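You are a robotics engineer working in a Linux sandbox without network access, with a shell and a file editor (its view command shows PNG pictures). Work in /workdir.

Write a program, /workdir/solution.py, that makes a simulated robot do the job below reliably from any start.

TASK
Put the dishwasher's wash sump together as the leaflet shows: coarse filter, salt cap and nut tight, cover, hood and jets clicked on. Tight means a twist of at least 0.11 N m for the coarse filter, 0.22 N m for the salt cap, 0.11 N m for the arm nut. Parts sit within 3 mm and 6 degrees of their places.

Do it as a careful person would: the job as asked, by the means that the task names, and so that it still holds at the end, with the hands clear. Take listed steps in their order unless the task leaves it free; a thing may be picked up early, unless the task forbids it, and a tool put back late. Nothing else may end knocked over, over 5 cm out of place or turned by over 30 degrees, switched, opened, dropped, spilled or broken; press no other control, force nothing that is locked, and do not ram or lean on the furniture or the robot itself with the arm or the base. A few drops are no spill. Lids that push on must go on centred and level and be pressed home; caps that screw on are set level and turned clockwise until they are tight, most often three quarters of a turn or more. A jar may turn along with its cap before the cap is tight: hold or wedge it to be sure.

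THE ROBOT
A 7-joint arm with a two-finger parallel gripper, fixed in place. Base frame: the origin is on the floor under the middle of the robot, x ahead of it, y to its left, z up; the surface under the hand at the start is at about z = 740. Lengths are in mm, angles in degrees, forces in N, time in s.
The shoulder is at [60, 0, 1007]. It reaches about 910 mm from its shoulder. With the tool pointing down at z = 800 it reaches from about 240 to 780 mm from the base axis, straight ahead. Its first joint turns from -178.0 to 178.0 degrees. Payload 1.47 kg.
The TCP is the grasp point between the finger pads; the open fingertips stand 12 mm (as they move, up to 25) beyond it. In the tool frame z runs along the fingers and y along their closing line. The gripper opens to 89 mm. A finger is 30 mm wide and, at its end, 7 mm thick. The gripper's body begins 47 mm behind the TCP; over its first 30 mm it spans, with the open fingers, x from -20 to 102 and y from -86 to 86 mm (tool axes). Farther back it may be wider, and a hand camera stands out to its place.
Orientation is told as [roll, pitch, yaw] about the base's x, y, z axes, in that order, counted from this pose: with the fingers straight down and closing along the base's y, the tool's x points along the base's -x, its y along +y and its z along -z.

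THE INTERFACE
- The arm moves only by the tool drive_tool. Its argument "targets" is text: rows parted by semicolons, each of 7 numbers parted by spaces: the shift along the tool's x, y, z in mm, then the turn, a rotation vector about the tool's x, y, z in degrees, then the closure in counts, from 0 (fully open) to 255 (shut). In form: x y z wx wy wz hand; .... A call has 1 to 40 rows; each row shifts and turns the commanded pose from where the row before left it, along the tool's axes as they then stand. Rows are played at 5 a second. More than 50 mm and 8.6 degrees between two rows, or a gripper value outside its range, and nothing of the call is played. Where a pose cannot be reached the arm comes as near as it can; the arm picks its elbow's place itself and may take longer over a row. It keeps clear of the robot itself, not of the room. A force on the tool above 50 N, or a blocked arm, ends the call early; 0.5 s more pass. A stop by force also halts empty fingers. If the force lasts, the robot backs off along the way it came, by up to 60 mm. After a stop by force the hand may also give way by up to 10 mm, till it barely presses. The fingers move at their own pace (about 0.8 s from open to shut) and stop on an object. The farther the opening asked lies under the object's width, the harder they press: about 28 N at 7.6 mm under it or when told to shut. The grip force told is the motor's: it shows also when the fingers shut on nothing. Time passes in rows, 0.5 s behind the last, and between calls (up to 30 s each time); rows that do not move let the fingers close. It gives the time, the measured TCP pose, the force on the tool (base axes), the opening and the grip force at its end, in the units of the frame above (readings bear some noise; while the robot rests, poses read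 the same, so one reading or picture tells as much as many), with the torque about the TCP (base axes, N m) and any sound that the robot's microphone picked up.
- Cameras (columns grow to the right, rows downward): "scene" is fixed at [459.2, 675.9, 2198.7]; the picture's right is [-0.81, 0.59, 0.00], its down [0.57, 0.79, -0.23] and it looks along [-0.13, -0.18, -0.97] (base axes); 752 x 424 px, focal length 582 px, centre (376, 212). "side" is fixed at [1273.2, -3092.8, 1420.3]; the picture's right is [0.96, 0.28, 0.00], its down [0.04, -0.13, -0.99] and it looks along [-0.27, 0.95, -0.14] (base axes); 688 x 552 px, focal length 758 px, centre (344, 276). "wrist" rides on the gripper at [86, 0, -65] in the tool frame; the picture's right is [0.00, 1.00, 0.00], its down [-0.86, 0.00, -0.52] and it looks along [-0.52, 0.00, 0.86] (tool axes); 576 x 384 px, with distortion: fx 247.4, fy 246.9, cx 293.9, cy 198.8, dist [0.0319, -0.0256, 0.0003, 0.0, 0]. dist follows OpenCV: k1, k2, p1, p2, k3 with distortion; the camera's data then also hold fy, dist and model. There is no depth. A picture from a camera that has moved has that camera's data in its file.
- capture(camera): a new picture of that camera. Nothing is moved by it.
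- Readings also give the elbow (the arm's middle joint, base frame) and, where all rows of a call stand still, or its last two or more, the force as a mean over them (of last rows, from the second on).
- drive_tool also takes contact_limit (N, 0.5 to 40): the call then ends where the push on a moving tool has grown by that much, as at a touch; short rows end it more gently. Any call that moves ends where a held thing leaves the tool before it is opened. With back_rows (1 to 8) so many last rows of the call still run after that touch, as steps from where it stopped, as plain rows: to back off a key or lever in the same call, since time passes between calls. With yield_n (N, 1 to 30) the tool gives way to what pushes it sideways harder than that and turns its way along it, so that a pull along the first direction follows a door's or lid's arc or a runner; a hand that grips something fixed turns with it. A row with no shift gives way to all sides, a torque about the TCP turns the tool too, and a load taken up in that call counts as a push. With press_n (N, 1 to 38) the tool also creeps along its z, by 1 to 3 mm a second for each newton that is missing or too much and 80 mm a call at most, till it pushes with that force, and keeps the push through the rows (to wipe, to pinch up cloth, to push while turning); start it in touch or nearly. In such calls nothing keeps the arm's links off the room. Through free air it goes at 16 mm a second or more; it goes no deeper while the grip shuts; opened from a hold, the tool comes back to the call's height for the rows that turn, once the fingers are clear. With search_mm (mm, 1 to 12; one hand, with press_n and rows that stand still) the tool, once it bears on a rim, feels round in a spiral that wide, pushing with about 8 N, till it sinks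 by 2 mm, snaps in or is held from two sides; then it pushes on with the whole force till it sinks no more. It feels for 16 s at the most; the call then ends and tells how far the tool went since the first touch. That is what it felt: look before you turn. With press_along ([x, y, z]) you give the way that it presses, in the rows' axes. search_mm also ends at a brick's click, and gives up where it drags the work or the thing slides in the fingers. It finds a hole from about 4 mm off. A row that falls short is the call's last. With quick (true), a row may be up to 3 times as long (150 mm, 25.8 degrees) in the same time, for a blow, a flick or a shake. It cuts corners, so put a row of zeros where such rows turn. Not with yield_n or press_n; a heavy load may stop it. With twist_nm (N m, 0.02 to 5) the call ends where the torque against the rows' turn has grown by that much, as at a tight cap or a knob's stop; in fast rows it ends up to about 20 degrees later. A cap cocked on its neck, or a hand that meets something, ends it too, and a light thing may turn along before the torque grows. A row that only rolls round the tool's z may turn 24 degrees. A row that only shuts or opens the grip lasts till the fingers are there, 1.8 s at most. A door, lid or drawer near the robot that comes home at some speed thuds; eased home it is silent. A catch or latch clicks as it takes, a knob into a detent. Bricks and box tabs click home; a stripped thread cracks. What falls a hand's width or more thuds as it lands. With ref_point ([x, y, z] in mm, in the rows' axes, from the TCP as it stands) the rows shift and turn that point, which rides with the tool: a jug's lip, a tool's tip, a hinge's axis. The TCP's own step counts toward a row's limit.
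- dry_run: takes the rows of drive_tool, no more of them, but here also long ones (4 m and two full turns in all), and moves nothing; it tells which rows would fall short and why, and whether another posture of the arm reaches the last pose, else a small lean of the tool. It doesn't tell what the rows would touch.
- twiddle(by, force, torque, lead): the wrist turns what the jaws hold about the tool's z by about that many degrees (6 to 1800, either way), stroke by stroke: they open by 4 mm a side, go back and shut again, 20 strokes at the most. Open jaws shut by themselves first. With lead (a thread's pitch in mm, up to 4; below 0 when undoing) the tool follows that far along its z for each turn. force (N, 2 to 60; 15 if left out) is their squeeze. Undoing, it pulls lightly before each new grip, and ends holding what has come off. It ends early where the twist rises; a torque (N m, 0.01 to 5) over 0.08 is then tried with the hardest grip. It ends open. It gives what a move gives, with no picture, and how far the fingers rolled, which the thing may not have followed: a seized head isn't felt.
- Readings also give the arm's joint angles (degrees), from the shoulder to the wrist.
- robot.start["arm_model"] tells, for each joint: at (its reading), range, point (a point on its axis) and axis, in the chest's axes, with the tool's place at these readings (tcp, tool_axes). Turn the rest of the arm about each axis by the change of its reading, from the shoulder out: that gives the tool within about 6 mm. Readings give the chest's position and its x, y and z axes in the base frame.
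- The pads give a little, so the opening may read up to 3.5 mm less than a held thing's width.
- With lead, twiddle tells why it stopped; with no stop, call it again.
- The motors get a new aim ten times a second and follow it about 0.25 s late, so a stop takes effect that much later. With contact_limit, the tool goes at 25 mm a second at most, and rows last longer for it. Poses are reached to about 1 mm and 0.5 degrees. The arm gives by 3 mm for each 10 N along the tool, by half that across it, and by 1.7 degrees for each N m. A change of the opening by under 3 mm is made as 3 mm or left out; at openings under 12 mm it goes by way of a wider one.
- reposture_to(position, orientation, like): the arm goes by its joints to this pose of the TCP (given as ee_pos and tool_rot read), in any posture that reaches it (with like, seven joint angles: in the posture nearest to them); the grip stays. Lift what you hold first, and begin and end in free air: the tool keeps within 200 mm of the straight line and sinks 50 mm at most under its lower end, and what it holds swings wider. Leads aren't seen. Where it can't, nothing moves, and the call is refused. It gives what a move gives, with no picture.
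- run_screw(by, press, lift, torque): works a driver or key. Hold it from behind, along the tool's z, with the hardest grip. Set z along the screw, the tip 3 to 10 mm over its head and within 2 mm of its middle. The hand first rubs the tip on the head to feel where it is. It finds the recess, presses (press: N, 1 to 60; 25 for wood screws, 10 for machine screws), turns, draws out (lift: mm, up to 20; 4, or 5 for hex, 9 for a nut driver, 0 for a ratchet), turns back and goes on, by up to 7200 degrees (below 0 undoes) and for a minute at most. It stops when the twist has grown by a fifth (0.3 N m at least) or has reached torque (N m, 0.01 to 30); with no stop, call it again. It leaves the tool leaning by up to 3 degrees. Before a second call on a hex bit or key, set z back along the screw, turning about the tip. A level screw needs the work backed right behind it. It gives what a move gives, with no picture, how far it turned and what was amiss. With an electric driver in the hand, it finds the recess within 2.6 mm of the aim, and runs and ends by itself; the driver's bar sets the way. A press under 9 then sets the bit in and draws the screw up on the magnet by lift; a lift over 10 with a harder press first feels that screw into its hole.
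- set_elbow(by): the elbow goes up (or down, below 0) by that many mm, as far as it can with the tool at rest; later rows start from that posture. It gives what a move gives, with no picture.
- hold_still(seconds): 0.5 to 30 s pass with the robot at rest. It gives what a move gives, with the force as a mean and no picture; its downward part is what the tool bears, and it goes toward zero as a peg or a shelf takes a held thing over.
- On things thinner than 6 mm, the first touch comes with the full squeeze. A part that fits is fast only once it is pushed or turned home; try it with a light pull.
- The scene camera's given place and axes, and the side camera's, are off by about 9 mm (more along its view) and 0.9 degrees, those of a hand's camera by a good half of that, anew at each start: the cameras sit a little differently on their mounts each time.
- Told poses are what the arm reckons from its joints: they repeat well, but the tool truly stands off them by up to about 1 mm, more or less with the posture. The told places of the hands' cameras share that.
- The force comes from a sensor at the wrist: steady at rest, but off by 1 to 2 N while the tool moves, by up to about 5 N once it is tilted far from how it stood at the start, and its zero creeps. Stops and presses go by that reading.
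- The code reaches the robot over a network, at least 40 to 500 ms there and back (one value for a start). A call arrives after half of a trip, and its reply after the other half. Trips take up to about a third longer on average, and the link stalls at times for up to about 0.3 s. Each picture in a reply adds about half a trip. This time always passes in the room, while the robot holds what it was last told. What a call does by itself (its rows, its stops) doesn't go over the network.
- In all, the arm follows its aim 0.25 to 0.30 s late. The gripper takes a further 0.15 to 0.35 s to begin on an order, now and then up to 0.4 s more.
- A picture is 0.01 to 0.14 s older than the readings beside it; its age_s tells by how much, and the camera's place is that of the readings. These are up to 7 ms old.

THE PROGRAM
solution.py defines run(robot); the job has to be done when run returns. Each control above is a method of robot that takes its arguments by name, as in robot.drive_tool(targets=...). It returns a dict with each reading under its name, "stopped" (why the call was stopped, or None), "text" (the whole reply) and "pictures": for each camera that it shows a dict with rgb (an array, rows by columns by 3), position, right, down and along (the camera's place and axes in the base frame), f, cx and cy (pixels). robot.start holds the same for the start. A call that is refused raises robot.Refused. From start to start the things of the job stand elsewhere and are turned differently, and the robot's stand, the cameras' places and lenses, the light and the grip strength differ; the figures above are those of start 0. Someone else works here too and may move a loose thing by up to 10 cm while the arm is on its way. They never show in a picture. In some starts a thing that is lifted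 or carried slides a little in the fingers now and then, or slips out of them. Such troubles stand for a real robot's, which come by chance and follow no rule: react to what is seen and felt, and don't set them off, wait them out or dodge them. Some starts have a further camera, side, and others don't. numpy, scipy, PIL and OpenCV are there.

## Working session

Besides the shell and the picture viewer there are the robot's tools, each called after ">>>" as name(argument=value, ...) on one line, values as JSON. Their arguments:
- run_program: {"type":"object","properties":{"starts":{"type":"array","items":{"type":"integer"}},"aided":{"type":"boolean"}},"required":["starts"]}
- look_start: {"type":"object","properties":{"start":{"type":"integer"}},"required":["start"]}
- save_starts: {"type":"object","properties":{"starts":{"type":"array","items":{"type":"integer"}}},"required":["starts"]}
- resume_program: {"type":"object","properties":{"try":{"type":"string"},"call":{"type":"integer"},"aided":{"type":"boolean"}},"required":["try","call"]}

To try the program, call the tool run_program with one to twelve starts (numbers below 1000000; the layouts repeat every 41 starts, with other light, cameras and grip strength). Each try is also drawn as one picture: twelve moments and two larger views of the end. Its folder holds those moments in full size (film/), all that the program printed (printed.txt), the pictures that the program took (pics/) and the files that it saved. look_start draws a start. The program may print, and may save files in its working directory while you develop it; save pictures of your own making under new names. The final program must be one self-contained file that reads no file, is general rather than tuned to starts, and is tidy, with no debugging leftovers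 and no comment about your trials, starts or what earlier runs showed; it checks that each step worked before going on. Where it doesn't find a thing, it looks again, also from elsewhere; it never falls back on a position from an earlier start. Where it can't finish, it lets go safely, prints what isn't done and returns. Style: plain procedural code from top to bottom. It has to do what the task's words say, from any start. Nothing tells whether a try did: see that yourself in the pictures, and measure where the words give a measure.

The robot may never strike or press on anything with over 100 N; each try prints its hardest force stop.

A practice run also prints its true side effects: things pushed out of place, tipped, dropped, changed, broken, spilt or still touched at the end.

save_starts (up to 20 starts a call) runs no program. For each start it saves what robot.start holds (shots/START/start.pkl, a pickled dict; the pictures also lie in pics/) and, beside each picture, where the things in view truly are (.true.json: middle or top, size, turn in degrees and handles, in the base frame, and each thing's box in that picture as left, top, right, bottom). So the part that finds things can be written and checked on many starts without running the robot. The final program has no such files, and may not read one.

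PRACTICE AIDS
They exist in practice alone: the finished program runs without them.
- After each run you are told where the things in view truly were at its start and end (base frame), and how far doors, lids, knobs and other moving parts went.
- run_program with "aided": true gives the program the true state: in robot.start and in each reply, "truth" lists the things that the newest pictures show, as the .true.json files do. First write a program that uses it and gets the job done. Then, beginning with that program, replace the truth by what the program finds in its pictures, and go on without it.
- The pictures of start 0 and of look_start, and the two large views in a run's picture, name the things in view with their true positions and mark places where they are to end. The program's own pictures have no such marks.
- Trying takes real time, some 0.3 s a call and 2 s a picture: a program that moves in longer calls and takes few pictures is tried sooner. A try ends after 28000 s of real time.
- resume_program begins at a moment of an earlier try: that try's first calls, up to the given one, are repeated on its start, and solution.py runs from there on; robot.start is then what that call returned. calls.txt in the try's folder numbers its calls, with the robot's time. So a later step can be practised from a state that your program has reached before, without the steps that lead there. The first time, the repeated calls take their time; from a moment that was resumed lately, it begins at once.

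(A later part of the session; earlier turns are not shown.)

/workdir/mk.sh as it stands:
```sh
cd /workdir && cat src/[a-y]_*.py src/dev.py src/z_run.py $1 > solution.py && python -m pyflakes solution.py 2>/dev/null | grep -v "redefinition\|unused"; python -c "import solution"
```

```bash
cd /workdir/src; ls -la; cat mk.sh; wc -l *.py; cat a_head.py b_motion.py
```

```text
total 96
drwxr-xr-x  2 agent agent  4096 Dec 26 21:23 .
drwxr-xr-x 10 agent agent  4096 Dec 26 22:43 ..
-rw-r--r--  1 agent agent  4097 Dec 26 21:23 a_head.py
-rw-r--r--  1 agent agent  7237 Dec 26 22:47 b_motion.py
-rw-r--r--  1 agent agent  4677 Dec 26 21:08 c_camera.py
-rw-r--r--  1 agent agent  6651 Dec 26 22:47 d_sump.py
-rw-r--r--  1 agent agent  1689 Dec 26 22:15 dev.py
-rw-r--r--  1 agent agent  7079 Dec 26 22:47 e_shapes.py
-rw-r--r--  1 agent agent  7724 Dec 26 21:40 f_search.py
-rw-r--r--  1 agent agent  6778 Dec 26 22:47 g_plan.py
-rw-r--r--  1 agent agent  8677 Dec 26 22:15 h_handle.py
-rw-r--r--  1 agent agent 10167 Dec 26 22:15 i_steps.py
-rw-r--r--  1 agent agent  1574 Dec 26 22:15 z_run.py
   82 a_head.py
  167 b_motion.py
   86 c_camera.py
  128 d_sump.py
   32 dev.py
  144 e_shapes.py
  155 f_search.py
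  130 g_plan.py
  174 h_handle.py
  247 i_steps.py
   46 z_run.py
 1391 total
"""Assembles the dishwasher's wash sump in the order of its leaflet.

Lengths are in mm, angles in degrees, forces in N.  A tool pose is a position, a heading (the
compass direction of the hand camera's side) and a lean (of the fingers toward that side).
The sump's frame has u toward the leaflet, v along the sump to the left and z up from the table.
A thing's pose is its foot (the middle of its underside) and its axes.
"""
from functools import lru_cache
from types import SimpleNamespace

import cv2
import numpy as np
from scipy.optimize import least_squares
from scipy.spatial import cKDTree
from scipy.spatial.transform import Rotation

UP = np.array([0.0, 0.0, 1.0])
SHOULDER = np.array([60.0, 0.0, 1007.0])
TABLE_Z = 740.0
FULL_OPENING = 88.7
MAX_SWING = 158.0       # heading against the arm's own bearing that the last joint allows

# Bosses of the sump: u, v, height of the rim, inner radius of the rim.
BOSSES = {
    "bowl": (0.0, 54.9, 43.3, 45.8),
    "pump": (-44.1, -26.3, 33.3, 18.3),
    "valve": (-48.2, -83.4, 31.3, 9.5),
    "salt": (37.8, -75.4, 43.3, 16.8),
    "tower": (33.8, -16.8, 84.1, 13.1),
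}

# Half of each part's section, as (radius, height) corners.
PROFILES = {
    "fine filter": ((20.6, 0), (23.8, 0), (23.8, 45.6), (20.8, 45.6)),
    "filter plate": ((24.7, 0), (27, 0), (27, 4.4), (49.3, 4.4), (49.6, 7.3), (27.5, 7), (27.3, 18.9), (24.7, 18.6)),
    "coarse filter": ((16.5, 0), (19, 0), (19.8, 36), (26.8, 36), (26.5, 47.6), (17, 47.6)),
    "check valve": ((0, 0), (8.7, 0), (9, 15.8), (6, 21), (5.6, 31.9), (0, 31.9)),
    "impeller": ((2, 0), (17.1, 0), (17.1, 1.6), (7, 2), (7, 34), (0, 34)),
    "pump seal": ((22.7, 0), (26.6, 0), (26.6, 3.6), (22.6, 3.6)),
    "valve hood": ((13.3, 0), (16.3, 0), (16.4, 26.1), (14.3, 29), (0, 29), (0, 26), (13.3, 26)),
    "pump cover": ((22, 0), (25.9, 0), (26.1, 22.1), (23.4, 26), (0, 26), (0, 23), (22, 23)),
    "salt seal": ((21.9, 0), (25.6, 0), (25.6, 3.6), (21.8, 3.6)),
    "salt cap": ((22, 0), (25.9, 0), (25.9, 18.2), (24.5, 20), (0, 20), (0, 17), (22, 17)),
    "bearing ring": ((7.6, 0), (14.7, 0), (14.8, 3.6), (7.3, 3.6)),
    "spray arm": ((7.2, 0), (21.7, 0), (21.7, 18), (7.2, 18)),
    "arm nut": ((4, 0), (13.9, 0), (14.1, 15.5), (12.1, 18), (0, 18), (0, 14), (4, 14)),
    "spray jet": ((4.7, 0), (7.7, 0), (8, 12), (4.4, 16), (1.6, 16), (1.8, 10), (4.7, 10)),
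}
# Colours against the table's: log brightness, red over blue, green over both.
COLOURS = {
    "fine filter": (0.2, -0.16, 0), "filter plate": (0.3, -0.26, 0), "coarse filter": (-0.32, -0.4, -0.03),
    "check valve": (-0.5, -0.33, -0.02), "impeller": (0.22, -0.19, 0.01), "pump seal": (-0.04, 0.65, -0.32),
    "valve hood": (-0.06, 0.95, 0.06), "pump cover": (0.48, -0.18, 0.01), "salt seal": (0.02, -0.47, 0.47),
    "salt cap": (-0.05, -1.07, -0.07), "bearing ring": (0.55, -0.16, 0.02), "spray arm": (0.55, -0.26, 0.02),
    "arm nut": (-0.46, -0.22, -0.02), "spray jet": (0.24, 0.66, 0.33),
}
RINGS = ("pump seal", "salt seal", "bearing ring")
REST_HEIGHT = 9.0       # the rings come on a pair of rails
PEGS = (-128.0, 72.0, 128.0)            # along the spray arm, for the jets
NOZZLES = (-100.0, -72.0, -42.0, 42.0, 100.0)

# How a part is gripped: the width between the fingers and the height of their tips over its foot.
GRIPS = {
    "fine filter": (47.3, 30), "filter plate": (55, 10), "coarse filter": (53.5, 38.5), "check valve": (11.6, 22),
    "impeller": (13.6, 24), "pump seal": (4, -2), "valve hood": (32.3, 10), "pump cover": (51.8, 8),
    "salt seal": (4, -2), "salt cap": (52, 5), "bearing ring": (29, -2), "spray arm": (43.2, 4),
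    "arm nut": (27.6, 6), "spray jet": (15.9, 4),
}
SEALS = ("pump seal", "salt seal")
SEAL_LEAN = 35.0        # a soft seal is pinched by its wall, with a corner of the fingers
CARRY_HEIGHT = 58.0     # clears every loose part, wherever it has been put

W = SimpleNamespace()   # what is known about the robot and the work


class Failure(Exception):
    """A step that could not be done."""


class Lost(Failure):
    """A part is not where it was thought to be."""


# ---------------------------------------------------------------- moving the arm

def wrap(angle):
    return (angle + 180.0) % 360.0 - 180.0


def unit(vectors):
    return vectors / (np.linalg.norm(vectors, axis=-1, keepdims=True) + 1e-9)


def direction(angle):
    return np.array([np.cos(np.radians(angle)), np.sin(np.radians(angle)), 0.0])


def bearing(point):
    return np.degrees(np.arctan2(point[1] - SHOULDER[1], point[0] - SHOULDER[0]))


def reach(point):
    return np.hypot(point[0] - SHOULDER[0], point[1] - SHOULDER[1])


def tool_axes(heading, lean=0.0):
    """The tool's x, y and z as columns."""
    c, s = np.cos(np.radians(lean)), np.sin(np.radians(lean))
    x, z = c * direction(heading) + s * UP, s * direction(heading) - c * UP
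    return np.column_stack([x, np.cross(z, x), z])


def heading_and_lean(axes):
    heading = np.degrees(np.arctan2(axes[0, 1], -axes[1, 1]))
    return heading, np.degrees(np.arctan2(axes[2, 0], -axes[2, 2]))


def measured_pose():
    turn = Rotation.from_euler("xyz", W.reading["tool_rot"], degrees=True).as_matrix()
    return np.array(W.reading["ee_pos"], float), turn @ np.diag([-1.0, 1.0, -1.0])


def tip_length(opening):
    """How far the fingertips stand beyond the TCP."""
    return np.interp(opening, [0, 16, 26, 37, 47, 58, 68, 78, 89],
                     [24.4, 25.3, 25.2, 24.6, 23.4, 21.6, 19.4, 16.6, 12.5])


def counts(opening):
    return int(np.clip(round(255 * (1 - opening / FULL_OPENING)), 0, 255))


def joint_angles(position, axes):
    """The arm's posture for a pose, with the elbow up, and the distance from shoulder to wrist."""
    x, y, z = axes.T
    flange = position - 247 * z - SHOULDER
    forearm = unit(flange)
    for _ in range(5):
        offset = unit(forearm - (forearm @ z) * z)
        wrist = flange - 76 * offset
        span, outward = np.linalg.norm(wrist), unit(wrist * [1, 1, 0])
        rise = np.arcsin(wrist[2] / span)
        slope = rise - np.arccos(np.clip((span ** 2 + 34716) / (702.4 * span), -1, 1)) - 0.2225
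        forearm = np.cos(slope) * outward + np.sin(slope) * UP
    upper = 1.3935 - rise - np.arccos(np.clip((span ** 2 - 34716) / (595.4 * span), -1, 1))
    left = np.cross(UP, outward)
    return np.degrees([np.arctan2(outward[1], outward[0]), upper, 0, np.pi / 2 - slope - upper,
                       np.arctan2(z @ left, z @ np.cross(left, forearm)), np.arccos(forearm @ z),
                       -np.arctan2(offset @ y, offset @ x)]), span


def in_reach(position, axes, spare=8.0):
    """Whether the arm gets to this pose with its wrist well bent and its joints within range."""
    angles, span = joint_angles(position, axes)
    return (138 + spare < span < 649 - spare and abs(angles[4]) < 108 - spare
            and angles[5] > 8 + spare and abs(angles[6]) < 168 - spare)


def reposture(position, axes):
    """Go to a pose by the joints, with the elbow up."""
    angles = Rotation.from_matrix(axes @ np.diag([-1.0, 1.0, -1.0])).as_euler("xyz", degrees=True)
    W.reading = W.robot.reposture_to(position=position.tolist(), orientation=angles.tolist(),
                                     like=joint_angles(position, axes)[0].tolist())
    W.position, W.axes = position, axes


def raise_elbow():
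    """The elbow drifts sideways as the tool moves about: bring it back up."""
    if abs(W.reading["joint angles"][2]) > 12:
        before = W.reading["joint angles"][2]
        try:
            reposture(W.position, W.axes)
        except W.robot.Refused as why:
            note("REFUSED", why)
        if abs(W.reading["joint angles"][2]) > 12 or abs(before) > 50: note("ELBOW", before, W.reading["joint angles"])


def drive(poses, **options):
    """Play a list of (position, axes) as rows; returns why it stopped early, or None."""
    for first in range(0, len(poses), 40):
        rows = []
        for position, axes in poses[first:first + 40]:
            shift = W.axes.T @ (position - W.position)
            turn = Rotation.from_matrix(W.axes.T @ axes).as_rotvec(degrees=True)
            rows.append(" ".join("%.3f" % x for x in [*shift, *turn]) + " %d" % W.closure)
            W.position, W.axes = position, axes
        W.reading = W.robot.drive_tool(targets="; ".join(rows), **options)
        W.heard += str(W.reading.get("heard") or "")
        if W.reading.get("heard"): note("heard", W.reading["heard"])
        stopped = W.reading["stopped"]
        if stopped:
            if "as was asked" not in stopped: note("STOP", stopped[:70], W.reading["width"], W.reading["ee_pos"], W.reading["wrist_force"])
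            W.position, W.axes = measured_pose()
            return stopped
    return None


def path_from(start, heading0, lean0, position, heading, lean, step):
    """Poses along a straight line that bends round the robot, with the wrist within its range."""
    heading0 = bearing(start) + wrap(heading0 - bearing(start))
    heading = bearing(position) + wrap(heading - bearing(position))
    swing0, swing = heading0 - bearing(start), heading - bearing(position)
    nearest = min(reach(start), reach(position), 300.0)
    t = np.linspace(0, 1, 201)
    points = start + t[:, None] * (position - start)
    flat = points[:, :2] - SHOULDER[:2]
    points[:, :2] = SHOULDER[:2] + flat * np.maximum(1, nearest / np.hypot(*flat.T))[:, None]
    headings = heading0 + t * (heading - heading0)
    limit = max(abs(swing0), abs(swing), MAX_SWING)
    headings = np.clip(headings, bearing(points.T) - limit, bearing(points.T) + limit)
    leans = lean0 + t * (lean - lean0)
    cost = np.maximum(np.linalg.norm(np.diff(points, axis=0), axis=1) / step,
                      np.hypot(np.diff(headings), np.diff(leans)) / 7.5)
    cost = np.r_[0, np.cumsum(cost + 1e-9)]
    marks = np.linspace(0, cost[-1], int(np.ceil(cost[-1])) + 1)[1:]
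    table = np.column_stack([np.interp(marks, cost, x) for x in (*points.T, headings, leans)])
    return [(row[:3], tool_axes(row[3], row[4])) for row in table]


def move(position, heading=None, lean=None, step=40.0, **options):
    """Move along a line and come to rest; returns why it stopped early, or None."""
    now = heading_and_lean(W.axes)
    poses = path_from(W.position, *now, np.array(position, float), now[0] if heading is None else heading,
                      now[1] if lean is None else lean, step)
    return drive(poses + poses[-1:], **options)


def correct_pose(tolerance):
    """In free air, take out what is left between the pose asked for and the pose reached."""
    goal = W.position, *heading_and_lean(W.axes)
    for _ in range(2):
        position, axes = measured_pose()
        miss, askew = position - goal[0], np.degrees(Rotation.from_matrix(axes.T @ W.axes).magnitude())
        if np.hypot(*miss[:2]) < tolerance and abs(miss[2]) < 0.7 and askew < 0.6:
            return
        W.position, W.axes = W.position + 0.7 * miss, W.axes if askew < 0.6 else axes
        move(*goal)
    if np.linalg.norm(measured_pose()[0] - goal[0]) > 3:
        raise Failure("the arm does not reach its pose")


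def set_opening(opening):
    W.closure = counts(opening)
    drive([(W.position, W.axes)])
    return W.reading["width"]


def force():
    return np.array(W.reading["wrist_force"], float)cat: mk.sh: No such file or directory
```

```bash
cd /workdir/src; cat c_camera.py d_sump.py
```

```text
# ---------------------------------------------------------------- the hand camera

def make_view(picture):
    """A picture with the pose that it was taken from, its colour gradients and its edges."""
    position, axes = measured_pose()
    u, _, vt = np.linalg.svd(np.array([picture["right"], picture["down"], picture["along"]], float))
    view = SimpleNamespace(
        told_axes=u @ vt, told_place=np.array(picture["position"], float), tcp=position, tool=axes,
        focal=np.array([picture["f"], picture["fy"]]), centre=np.array([picture["cx"], picture["cy"]]),
        dist=np.array(picture["dist"], float), opening=W.reading["width"], rgb=picture["rgb"])
    view.tone = cv2.GaussianBlur(np.sqrt(view.rgb.astype(np.float32) + 5), (0, 0), 0.7)
    view.gx, view.gy = cv2.Scharr(view.tone, -1, 1, 0) / 32, cv2.Scharr(view.tone, -1, 0, 1) / 32
    mask_fingers(view)
    return view


def look():
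    return make_view(W.robot.capture(camera="wrist")["pictures"]["wrist"])


def camera(view, mount=None):
    """The camera's true axes (rows) and place; mount is its error: three turns, three shifts."""
    mount = W.mount if mount is None else mount
    turn = cv2.Rodrigues(np.radians(mount[:3]))[0]
    return turn @ view.told_axes, view.told_place + view.told_axes.T @ mount[3:]


def project(view, points, mount=None):
    axes, place = camera(view, mount)
    local = (points - place) @ axes.T
    flat = local[..., :2] / np.maximum(local[..., 2:], 1.0)
    r2 = np.minimum((flat ** 2).sum(-1, keepdims=True), 2.5)
    k1, k2, p1 = view.dist[:3]
    bent = flat * (1 + k1 * r2 + k2 * r2 ** 2 + 2 * p1 * flat[..., 1:]) + p1 * r2 * np.array([0, 1])
    return bent * view.focal + view.centre


def sample(image, pixels):
    flat = pixels.reshape(-1, pixels.shape[-2], 2).astype(np.float32)
    values = cv2.remap(image, flat[..., 0], flat[..., 1], cv2.INTER_LINEAR, borderMode=cv2.BORDER_REPLICATE)
    return values.reshape(pixels.shape[:-1] + image.shape[2:])


def mask_fingers(view):
    """Mark where the picture shows the room, and there the edges as (cos, sin) of twice their angle."""
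    view.clear = np.zeros(view.rgb.shape[:2], np.float32)
    view.clear[3:-3, 3:-3] = 1
    half, tip = view.opening / 2, tip_length(view.opening)
    for side in (-1, 1):
        for x, y0, y1, z0, z1 in ((15.5, -0.8, 8.5, tip + 0.8, tip - 45), (16, 0, 14, tip - 12, tip - 45),
                                  (19, 0, 24, tip - 30, tip - 60), (21, 6, 38, tip - 45, tip - 80)):
            corners = np.array([[a, side * (half + b), c] for a in (-x, x) for b in (y0, y1) for c in (z0, z1)])
            pixels = project(view, view.tcp + corners @ view.tool.T)
            cv2.fillConvexPoly(view.clear, cv2.convexHull(np.round(pixels).astype(np.int32)), 0)
    xx, yy, xy = (view.gx ** 2).sum(2), (view.gy ** 2).sum(2), (view.gx * view.gy).sum(2)
    scale = view.clear / (xx + yy + 4 * np.median(xx + yy))
    view.edges = np.dstack([(yy - xx) * scale, -2 * xy * scale, view.clear])


def pose_to_see(target, distance, heading, lean):
    """Where the TCP has to be for the camera to look at the target from that distance."""
    local = np.array([86.0, 0.0, -65.0]) + distance * np.array([-0.518, 0.0, 0.856])
    return np.asarray(target, float) - tool_axes(heading, lean) @ local


def find_edges(view, points, tangents, outward, sign, span):
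    """The strongest edge across each projected model point, within span pixels.

    sign is +1 where the picture gets brighter outward, -1 where it gets darker, 0 for any change.
    Returns the edge pixels, their normals and their strengths (0 where there is none)."""
    pixels = project(view, points)
    along = project(view, points + 0.1 * tangents) - pixels
    normals = along[:, ::-1] * [1, -1] / (np.linalg.norm(along, axis=1, keepdims=True) + 1e-9)
    normals *= np.where(((project(view, points + 0.1 * outward) - pixels) * normals).sum(1) < 0, -1, 1)[:, None]
    steps = np.arange(-span, span + 0.01, 0.25)
    line = pixels[:, None] + steps[:, None] * normals[:, None]
    slope = sample(view.gx, line) * normals[:, None, :1] + sample(view.gy, line) * normals[:, None, 1:]
    sign = np.broadcast_to(sign, len(points))[:, None]
    slope = np.where(sign == 0, np.sqrt((slope ** 2).mean(-1)), sign * slope.mean(-1))
    best, peak = slope.argmax(1), slope.max(1)
    weights = np.maximum(0, slope - 0.7 * peak[:, None]) * (abs(steps - steps[best][:, None]) < 1.6)
    offset = (weights * steps).sum(1) / (weights.sum(1) + 1e-9)
    valid = (best > 0) & (best < len(steps) - 1) & (peak > 0.1) & (sample(view.clear, line).min(1) > 0.5)
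    return pixels + offset[:, None] * normals, normals, peak * valid


# ---------------------------------------------------------------- the sump

def on_sump(u, v, z=0.0, sump=None):
    """A point of the sump's frame in the base frame; sump is x, y, table height and turn."""
    sump = W.sump if sump is None else sump
    u, v, z = (np.asarray(a, float)[..., None] for a in (u, v, z))
    return sump[:3] + u * direction(sump[3]) + v * direction(sump[3] + 90) + z * UP


def in_sump(point):
    offset = np.asarray(point, float) - W.sump[:3]
    return np.stack([offset @ direction(W.sump[3]), offset @ direction(W.sump[3] + 90), offset[..., 2]], -1)


def circle_response(view, grid, radius, cell):
    """How well a circle that is darker inside fits at each point of a level grid."""
    pixels = project(view, grid)
    grey = cv2.GaussianBlur(sample(view.tone.mean(2), pixels), (0, 0), 0.6)
    gx, gy = cv2.Scharr(grey, -1, 1, 0) / 32, cv2.Scharr(grey, -1, 0, 1) / 32
    weight = (sample(view.clear, pixels) > 0.5) / (np.hypot(gx, gy) + 0.25)
    size = int(radius / cell) + 3
    y, x = np.mgrid[-size:size + 1, -size:size + 1]
    distance = np.hypot(x, y) + 1e-6
    ring = np.exp(-0.5 * ((distance - radius / cell) / 0.6) ** 2)
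    ring /= ring.sum()
    return (cv2.filter2D(gx * weight, -1, ring * x / distance) + cv2.filter2D(gy * weight, -1, ring * y / distance))


def detect_sump(view):
    """The best place for the pattern of the sump's four rims in one picture, and its score."""
    cell = 2.0
    corner = np.array([-100.0, -500.0])
    grid = np.stack(np.meshgrid(corner[0] + cell * np.arange(500), corner[1] + cell * np.arange(700), [0.0]), -1)[:, :, 0]
    rims = [BOSSES[name] for name in ("bowl", "pump", "valve", "salt")]
    maps = [circle_response(view, grid + (TABLE_Z + z) * UP, r, cell).astype(np.float32) for _, _, z, r in rims]
    maps = [cv2.dilate(m, np.ones((2, 2), np.uint8)) for m in maps]
    best = (-1.0, None)
    for turn in np.arange(-180.0, 180.0, 2.0):
        total = 0
        for (u, v, _, _), response in zip(rims, maps):
            dx, dy, _ = (u * direction(turn) + v * direction(turn + 90)) / cell
            total = total + cv2.warpAffine(response, np.array([[1, 0, -dx], [0, 1, -dy]]), response.shape[::-1])
        row, column = np.unravel_index(total.argmax(), total.shape)
        if total[row, column] / 4 > best[0]:
            best = (total[row, column] / 4, np.array([*grid[row, column, :2], TABLE_Z, turn]))
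    return best


def rim_points(names, sump):
    """Points round the named rims, with their tangents, outward directions and edge signs."""
    angles = np.arange(0, 360, 7.5)
    outward = np.tile(np.column_stack([np.cos(np.radians(angles)), np.sin(np.radians(angles)), 0 * angles]), (len(names), 1))
    u, v, z, radius = np.repeat([BOSSES[name] for name in names], len(angles), axis=0).T
    signs = np.repeat([name != "tower" for name in names], len(angles)).astype(int)
    return on_sump(u, v, z, sump) + radius[:, None] * outward, np.cross(UP, outward), outward, signs


def calibrate(views, spans):
    """Fit the camera's mount and the sump's pose to the rims; returns the share of edges that agree."""
    names = list(BOSSES)
    for span in spans:
        points, tangents, outward, signs = rim_points(names, W.sump)
        edges = [find_edges(view, points, tangents, outward, signs, span) for view in views]

        def errors(x):
            model = rim_points(names, x[6:])[0]
            parts = [((project(view, model, x[:6]) - pixels) * normals).sum(1)[strength > 0]
                     for view, (pixels, normals, strength) in zip(views, edges)]
            return np.concatenate(parts + [x[:3] / 1.5, x[3:6] / 15, np.full(3000, x[8] - TABLE_Z)])

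        fit = least_squares(errors, np.r_[W.mount, W.sump], loss="cauchy", f_scale=max(0.4, span / 6), max_nfev=15)
        W.mount, W.sump = fit.x[:6], fit.x[6:]
    return (abs(fit.fun[:-3006]) < 0.6).sum() / (len(views) * len(points))


def align_views(views):
    """A first mount and sump pose that explain where each picture puts the sump; False if they disagree."""
    rims = np.array(list(BOSSES.values())).T[:3]
    seen = [(view, project(view, on_sump(*rims, sump))) for view, (score, sump) in zip(views, map(detect_sump, views))
            if score > 0.3 and np.linalg.norm(sump[:2] - W.sump[:2]) < 40 and abs(wrap(sump[3] - W.sump[3])) < 12]
    if len(seen) < 4:
        return False

    def errors(x):
        parts = [(project(view, on_sump(*rims, x[6:]), x[:6]) - pixels).ravel() for view, pixels in seen]
        return np.concatenate(parts + [x[:3] / 0.3, x[3:6] / 2, [(x[8] - TABLE_Z) * 3]])

    fit = least_squares(errors, np.r_[W.mount, W.sump], loss="soft_l1")
    W.mount, W.sump = fit.x[:6], fit.x[6:]
    return True


def find_sump():
    """Look over the table until the sump shows, then walk round it; returns the views of that walk."""
    first = bearing(W.position)
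    reposture(SHOULDER + 400 * direction(first) + 70 * UP, tool_axes(first, 31))
    best = (-1.0, None)
    for distance, angle in ((450, 25), (450, -10), (450, 55), (350, 10), (550, 40), (400, -45), (400, 85), (500, 0)):
        move(SHOULDER + distance * direction(angle) + 50 * UP, angle, 31)
        best = max(best, detect_sump(look()), key=lambda found: found[0])
        note("sump score", best)
        if best[0] > 0.45 or (angle >= 40 and best[0] > 0.35):
            W.sump, best, views = best[1], (-1.0, None), []
            for swing, lean, distance in ((0, 0, 260), (-70, 25, 220), (-140, 0, 250), (-40, -10, 260),
                                          (70, 25, 220), (130, 0, 250)):
                heading = bearing(W.sump) + swing
                move(pose_to_see(on_sump(0, -10, 45), distance, heading, lean), heading, lean)
                raise_elbow()
                views.append(look())
            if align_views(views) and calibrate(views, (4, 3, 2, 1.5)) > 0.4:
                return views
            W.mount = np.zeros(6)
    raise Failure("the sump was not found")


def measure_sump(views):
    """Look at the sump from close by, to learn its pose and how the camera truly sits on the hand."""
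    for u, v, z, heading in ((-15, 70, 90, 130), (10, 85, 90, 70), (50, -17, 150, 0), (-55, -40, 85, 0),
                             (45, -105, 90, -60), (-50, -70, 85, -125)):
        travel(on_sump(u, v, z), W.sump[3] + heading, 0)
        views.append(look())
    for view in views:
        mask_fingers(view)
    agreement = calibrate(views, (3, 2, 1.5, 1.5))
    note("sump", W.sump.round(2), "mount", W.mount.round(2), "agreement", agreement)
    if agreement < 0.3:
        raise Failure("the sump's rims could not be measured")
```

```bash
cd /workdir/src; cat e_shapes.py f_search.py
```

```text
# ---------------------------------------------------------------- matching shapes to pictures

def turned(angle, axis=UP):
    return cv2.Rodrigues(np.radians(angle) * np.asarray(axis, float))[0]


def make_thing(kind, foot, axes=np.eye(3)):
    return SimpleNamespace(kind=kind, foot=np.array(foot, float), axes=axes)


def size_of(kind):
    """A part's largest radius and its height."""
    return np.max(PROFILES[kind], axis=0)


def middle(thing):
    return thing.foot + size_of(thing.kind)[1] / 2 * thing.axes[:, 2]


def tilt_of(thing):
    return np.degrees(np.arccos(np.clip(thing.axes[2, 2], -1, 1)))


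def circle(radius, height, count, x=0.0):
    """Points on a level circle, and their tangents."""
    angles = np.linspace(0, 2 * np.pi, count, endpoint=False)
    outward = np.column_stack([np.cos(angles), np.sin(angles), 0 * angles])
    return radius * outward + [x, 0, height], np.cross(UP, outward)


@lru_cache(maxsize=None)
def section(kind):
    """The inside of a part's half section, as a picture with 4 pixels to the mm."""
    inside = np.zeros((260, 260), np.uint8)
    cv2.fillPoly(inside, [np.round((np.array(PROFILES[kind]) + [0, 2]) * 64).astype(np.int32)], 1, shift=4)
    inside[:, :2] = inside[:, 2:3]
    return cv2.erode(inside, np.ones((3, 3), np.uint8))


def shows(kind, points, sight):
    """Which points of a part its own body does not hide from an eye in that direction."""
    ray = points[:, None] + sight * np.arange(0.7, 2 * max(size_of(kind)), 1.0)[:, None]
    rows, columns = (ray[..., 2] + 2) * 4 + 0.5, np.hypot(ray[..., 0], ray[..., 1]) * 4 + 0.5
    return ~section(kind)[np.clip(rows.astype(int), 0, 259), np.clip(columns.astype(int), 0, 259)].any(1)


@lru_cache(maxsize=None)
def round_outline(kind, slope, distance):
    """What an eye toward +x sees of a round part: edge points, their tangents and surface points."""
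    radius, height = size_of(kind)
    sight = np.array([np.cos(np.radians(slope)), 0, np.sin(np.radians(slope))])
    eye = height / 2 * UP + distance * sight
    corners, edges, skin = np.array(PROFILES[kind], float), [], []
    for (r, z), (dr, dz) in zip(corners, np.roll(corners, -1, axis=0) - corners):
        if r > 0:
            edges.append(circle(r, z, int(np.clip(2 * r, 12, 48))))
        cosine = (dz * r + dr * (eye[2] - z)) / (dz * eye[0] + 1e-9)
        if dz > 3 and r > 0 and abs(cosine) < 1:
            for side in (-1, 1):
                outward = np.array([cosine, side * np.sqrt(1 - cosine ** 2), 0])
                steps = np.linspace(0, 1, int(dz / 3) + 2)[1:-1, None]
                edges.append(((r + steps * dr) * outward + (z + steps * dz) * UP,
                              np.tile((dr * outward + dz * UP) / np.hypot(dr, dz), (len(steps), 1))))
        if r + dr / 2 > 2 and dz >= -0.5:
            skin.append(circle(r + dr / 2, z + dz / 2, 16)[0])
    points, tangents = (np.concatenate(column) for column in zip(*edges))
    skin = np.concatenate(skin)
    seen = shows(kind, points, unit(eye - points)[:, None])
    return points[seen], tangents[seen], skin[shows(kind, skin, unit(eye - skin)[:, None])]


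@lru_cache(maxsize=None)
def blade_outline():
    """Edge points and tangents of the spray arm's blades, nozzles and pegs."""
    x = np.r_[-136:-25:4.0, 28:137:4.0]
    edges = [(np.column_stack([x, side * (20.3 - 0.0636 * abs(x)), 0 * x + 16]),
              np.column_stack([1 + 0 * x, -side * 0.0636 * np.sign(x), 0 * x])) for side in (-1, 1)]
    edges += [circle(1.8, 16, 8, x) for x in NOZZLES] + [circle(4.3, 24, 14, x) for x in PEGS]
    return tuple(np.concatenate(column) for column in zip(*edges))


def outline(thing, view):
    """The thing's edge points, their tangents and its surface points that face the view."""
    eye = (camera(view)[1] - middle(thing)) @ thing.axes
    slope = np.degrees(np.arctan2(eye[2], np.hypot(*eye[:2])))
    shape = round_outline(thing.kind, min(2 * round(slope / 2), 89), 1.2 ** round(np.log(np.linalg.norm(eye)) / np.log(1.2)))
    facing = thing.axes @ turned(np.degrees(np.arctan2(eye[1], eye[0])))
    points, tangents, skin = (part @ facing.T for part in shape)
    if thing.kind == "spray arm":
        on_top = points @ thing.axes[:, 2] > 9
        points, tangents = (np.concatenate([hub[on_top], blade @ thing.axes.T])
                            for hub, blade in zip((points, tangents), blade_outline()))
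    if hasattr(thing, "shown"):
        keep = thing.shown(points @ thing.axes)
        points, tangents = points[keep], tangents[keep]
    return thing.foot + points, tangents, thing.foot + skin


def shifted_pixels(view, points, shifts):
    pixels = project(view, points)
    slopes = np.stack([project(view, points + step) - pixels for step in np.eye(3)])
    return pixels + (shifts @ slopes.reshape(3, -1)).reshape(len(shifts), -1, 2)


def edge_score(thing, views, shifts=np.zeros((1, 3))):
    """How well the pictures' edges follow the thing's outline (1 at best), for each shift of it."""
    total = seen = count = 0
    for view in views:
        points, tangents, _ = outline(thing, view)
        along = project(view, points + 0.1 * tangents) - project(view, points)
        angle = 2 * np.arctan2(along[:, 1], along[:, 0])
        values = sample(view.edges, shifted_pixels(view, points, shifts))
        total = total + values[..., 0] @ np.cos(angle) + values[..., 1] @ np.sin(angle)
        seen, count = seen + values[..., 2].sum(1), max(count, len(points))
    return total / np.maximum(seen + 0.1 * count, 0.5 * count)


def level_shifts(span, step):
    u, v = np.meshgrid(*2 * [np.arange(-span, span + 0.01, step)])
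    return on_sump(u.ravel(), v.ravel()) - W.sump[:3]


def refine(thing, views, shifts, turns=(), spans=(2.5, 1.5, 1.5)):
    """Fit the thing's pose to the pictures' edges, along and about the given directions only."""
    twists = np.array([[*shift, 0, 0, 0] for shift in shifts] + [[0, 0, 0, *np.radians(turn)] for turn in turns])
    for span in spans:
        centre, rows, errors = middle(thing), [], []
        for view in views:
            points, tangents, _ = outline(thing, view)
            found, normals, strength = find_edges(view, points, tangents, UP, 0, span)
            pixels, good = project(view, points), strength > 0.15
            moved = points + twists[:, None, :3] + np.cross(twists[:, None, 3:], points - centre)
            rows.append(((project(view, moved) - pixels) * normals).sum(2).T[good])
            errors.append(((found - pixels) * normals).sum(1)[good])
        rows, errors, step = np.concatenate(rows), np.concatenate(errors), np.zeros(len(twists))
        for _ in range(6):
            weighted = rows.T / (1 + ((errors - rows @ step) / (0.3 * span)) ** 2)
            step = np.linalg.solve(weighted @ rows + 0.3 * np.eye(len(twists)), weighted @ errors)
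        shift, turn = np.split(step @ twists, 2)
        turn = cv2.Rodrigues(turn)[0]
        thing.foot, thing.axes = centre + shift + turn @ (thing.foot - centre), turn @ thing.axes
    thing.score = edge_score(thing, views)[0]
    return thing

# ---------------------------------------------------------------- finding the parts

def add_tints(view):
    """Give the view its colours against those of the table."""
    logs = np.log(cv2.GaussianBlur(view.rgb.astype(np.float32), (0, 0), 0.8) + 8)
    tints = logs @ np.array([[1 / 3, 1, -0.5], [1 / 3, 0, 1], [1 / 3, -1, -0.5]], np.float32)
    pixels = project(view, on_sump(*np.mgrid[-200:160:8, -370:340:8]).reshape(-1, 3))
    table = np.median(sample(tints, pixels)[sample(view.clear, pixels) > 0.5], axis=0)
    view.tints = np.dstack([(tints - table) * view.clear[..., None], view.clear])
    return view


def colour_score(thing, views, shifts=np.zeros((1, 3))):
    """How well the pictures' colour suits the thing (1 at best), for each shift of it."""
    total = sum(sample(view.tints, shifted_pixels(view, outline(thing, view)[2], shifts)).sum(1) for view in views)
    colour = np.array(COLOURS[thing.kind])
    spread = np.array([0.25, 0.12, 0.05]) + 0.2 * np.linalg.norm(colour[1:]) * np.array([0.3, 1, 0.6])
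    misses = (total[:, :3] / (total[:, 3:] + 1e-3) - colour) / spread
    return np.exp(-0.5 * (misses ** 2).sum(1)) * (total[:, 3] > 3)


def views_of(point, views, margin=15):
    size = np.array(views[0].rgb.shape[1::-1])
    return [view for view in views if (abs(project(view, point) - size / 2) < size / 2 + margin).all()]


def turn_arm(arm, views, angles, both_ways=True):
    """Turn the spray arm about its hub to where its blades, nozzles and pegs are seen."""
    choices = [make_thing(arm.kind, arm.foot, turned(angle) @ arm.axes) for angle in angles]
    arm.axes = max(choices, key=lambda choice: edge_score(choice, views)[0]).axes
    choices = [refine(make_thing(arm.kind, arm.foot, turned(angle) @ arm.axes), views, np.eye(3)[:2], [UP])
               for angle in ((0, 180) if both_ways else (0,))]
    best = max(choices, key=lambda choice: choice.score)
    arm.foot, arm.axes, arm.score = best.foot, best.axes, best.score
    return arm


def candidates(kind, poses, places, views, count=6):
    """The likeliest spots for a part within 20 mm of the places; a pose is a foot's offset and axes."""
    shifts, found = level_shifts(20, 2), []
    for place in places:
        near = views_of(place, views)
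        for offset, axes in poses if near else []:
            thing = make_thing(kind, place + offset, axes)
            thing.shown = lambda points: np.hypot(*points.T[:2]) < 60
            colour = colour_score(thing, near, shifts)
            if colour.max() > 0.2:
                likely = shifts[colour > 0.2]
                scores = edge_score(thing, near, likely) * colour[colour > 0.2] ** 0.2
                found.append((scores.max(), make_thing(kind, thing.foot + likely[scores.argmax()], axes)))
    best = [thing for _, thing in sorted(found, key=lambda entry: -entry[0])[:count]]
    for thing in best:
        near = views_of(thing.foot, views, 60)
        if kind == "spray arm":
            turn_arm(thing, near, np.arange(0, 180, 1.5))
        refine(thing, near, np.eye(3)[:2], [UP] if kind == "spray arm" or 5 < tilt_of(thing) < 175 else [])
        thing.score *= colour_score(thing, near)[0] ** 0.2
    return sorted(best, key=lambda thing: -thing.score)


def upright_poses(kind):
    return [(height * UP, np.eye(3)) for height in ((REST_HEIGHT, 0) if kind in RINGS else (0,))]


def footprint(thing):
    """Upright columns that cover the thing, as rows of x, y, radius and the height of the top."""
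    radius, height = size_of(thing.kind)
    if thing.kind == "spray arm":
        along = np.linspace(-136, 136, 19)
        centres = middle(thing) + along[:, None] * thing.axes[:, 0]
        return np.column_stack([centres[:, :2], 21.7 - 0.07 * abs(along), centres[:, 2] + 15])
    upright, flat = abs(thing.axes[2, 2]), np.hypot(*thing.axes[:2, 2])
    centre = middle(thing)
    return np.array([[*centre[:2], np.hypot(radius, flat * height / 2), centre[2] + upright * height / 2 + flat * radius]])


def overlap(one, other):
    a, b = footprint(one), footprint(other)
    return (np.linalg.norm(a[:, None, :2] - b[:, :2], axis=2) < a[:, None, 2] + b[:, 2] - 5).any()


def find_leaflet(views):
    """The middle of the leaflet's lower edge in the sump's frame, and its turn."""
    along = np.r_[np.linspace(-205, 205, 42), np.repeat([-210, 210], 14)]
    up = np.r_[np.zeros(42), np.tile(np.linspace(5, 135, 14), 2)]
    inward = np.array([[0, 1]] * 42 + [[1, 0]] * 14 + [[-1, 0]] * 14)
    u, v = np.mgrid[130:250:2.5, -70:120:3.0].reshape(2, -1)
    best = (-1.0, None)
    for turn in np.arange(-14.0, 14.1, 1.0):
        sheet = np.array([direction(W.sump[3] + turn + 90), 0.454 * direction(W.sump[3] + turn) + 0.891 * UP])
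        contrast = 0
        for view in views:
            outside, inside = (sample(view.tints, shifted_pixels(
                view, on_sump(190, 0) + (np.column_stack([along, up]) + side * inward) @ sheet,
                on_sump(u - 190, v) - W.sump[:3])) for side in (-2.5, 2.5))
            seen = (outside[..., 3] > 0.99) & (inside[..., 3] > 0.99)
            contrast = contrast + (seen * np.clip((inside - outside) @ [0.3, -1, 2, 0], -0.2, 0.2)).sum(1)
        index = contrast.argmax()
        best = max(best, (contrast[index], (u[index], v[index], turn)))
    return best[1]


def find_parts(views, wanted, known=()):
    """Share out the likeliest spots on the table among the wanted kinds of part."""
    u, v = np.mgrid[-200:281:40, -360:341:40].reshape(2, -1)
    off_sump = (abs(u) > 55) | (abs(v) > 90)
    spots = []
    for kind in set(wanted):
        spots += candidates(kind, upright_poses(kind), on_sump(u[off_sump], v[off_sump]), views, 4 + 2 * wanted.count(kind))
    found = []
    for spot in sorted(spots, key=lambda thing: -thing.score):
        u, v, _ = in_sump(spot.foot)
        if (spot.score > 0.22 and (abs(u) > 75 or abs(v) > 110)
                and sum(thing.kind == spot.kind for thing in found) < wanted.count(spot.kind)
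                and not any(overlap(spot, thing) for thing in [*found, *known])):
            found.append(spot)
    return found


def look_down(u, v, distance=300):
    """A view of the table from straight above that point."""
    heading = W.sump[3]
    poses = [(pose_to_see(on_sump(u, v), distance, heading, lean), heading, lean) for lean in (31, 24, 16, 8, 0)]
    travel(*next((pose for pose in poses if in_reach(pose[0], tool_axes(*pose[1:]), 14)), poses[-1]))
    return add_tints(look())


def survey(shift=0):
    """Pictures from above of the whole work area."""
    return [look_down(u + shift, v + shift)
            for u, v in ((-110, -250), (90, -250), (90, 0), (90, 250), (-110, 250), (-110, 0))]


def find_rest():
    """The rails that the rings lie on, as points."""
    rings = {thing.kind: thing.foot for thing in W.loose if thing.kind in RINGS and in_sump(thing.foot)[2] > 5}
    if len(rings) < 2:
        return np.zeros((0, 3))
    order = [kind for kind in RINGS if kind in rings]
    along = unit(rings[order[0]] - rings[order[-1]])
    centre = rings[order[0]] - {"pump seal": 79, "salt seal": -5}[order[0]] * along
    return np.array([centre + a * along + b * np.cross(UP, along) for a in np.arange(-108, 109, 4) for b in (-11, 0, 11)])


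def take_stock():
    """Find the leaflet and all the loose parts."""
    views = survey()
    W.leaflet = find_leaflet(views)
    wanted = list(PROFILES) + 2 * ["spray jet"]
    W.loose = find_parts(views, wanted)
    if len(W.loose) < len(wanted):
        W.loose = find_parts(survey(-30), wanted)
    W.rest = find_rest()
    note("leaflet", W.leaflet, [(t.kind, in_sump(t.foot).round().tolist(), round(t.score, 2)) for t in W.loose if t.score < 0.5], len(W.loose))
```

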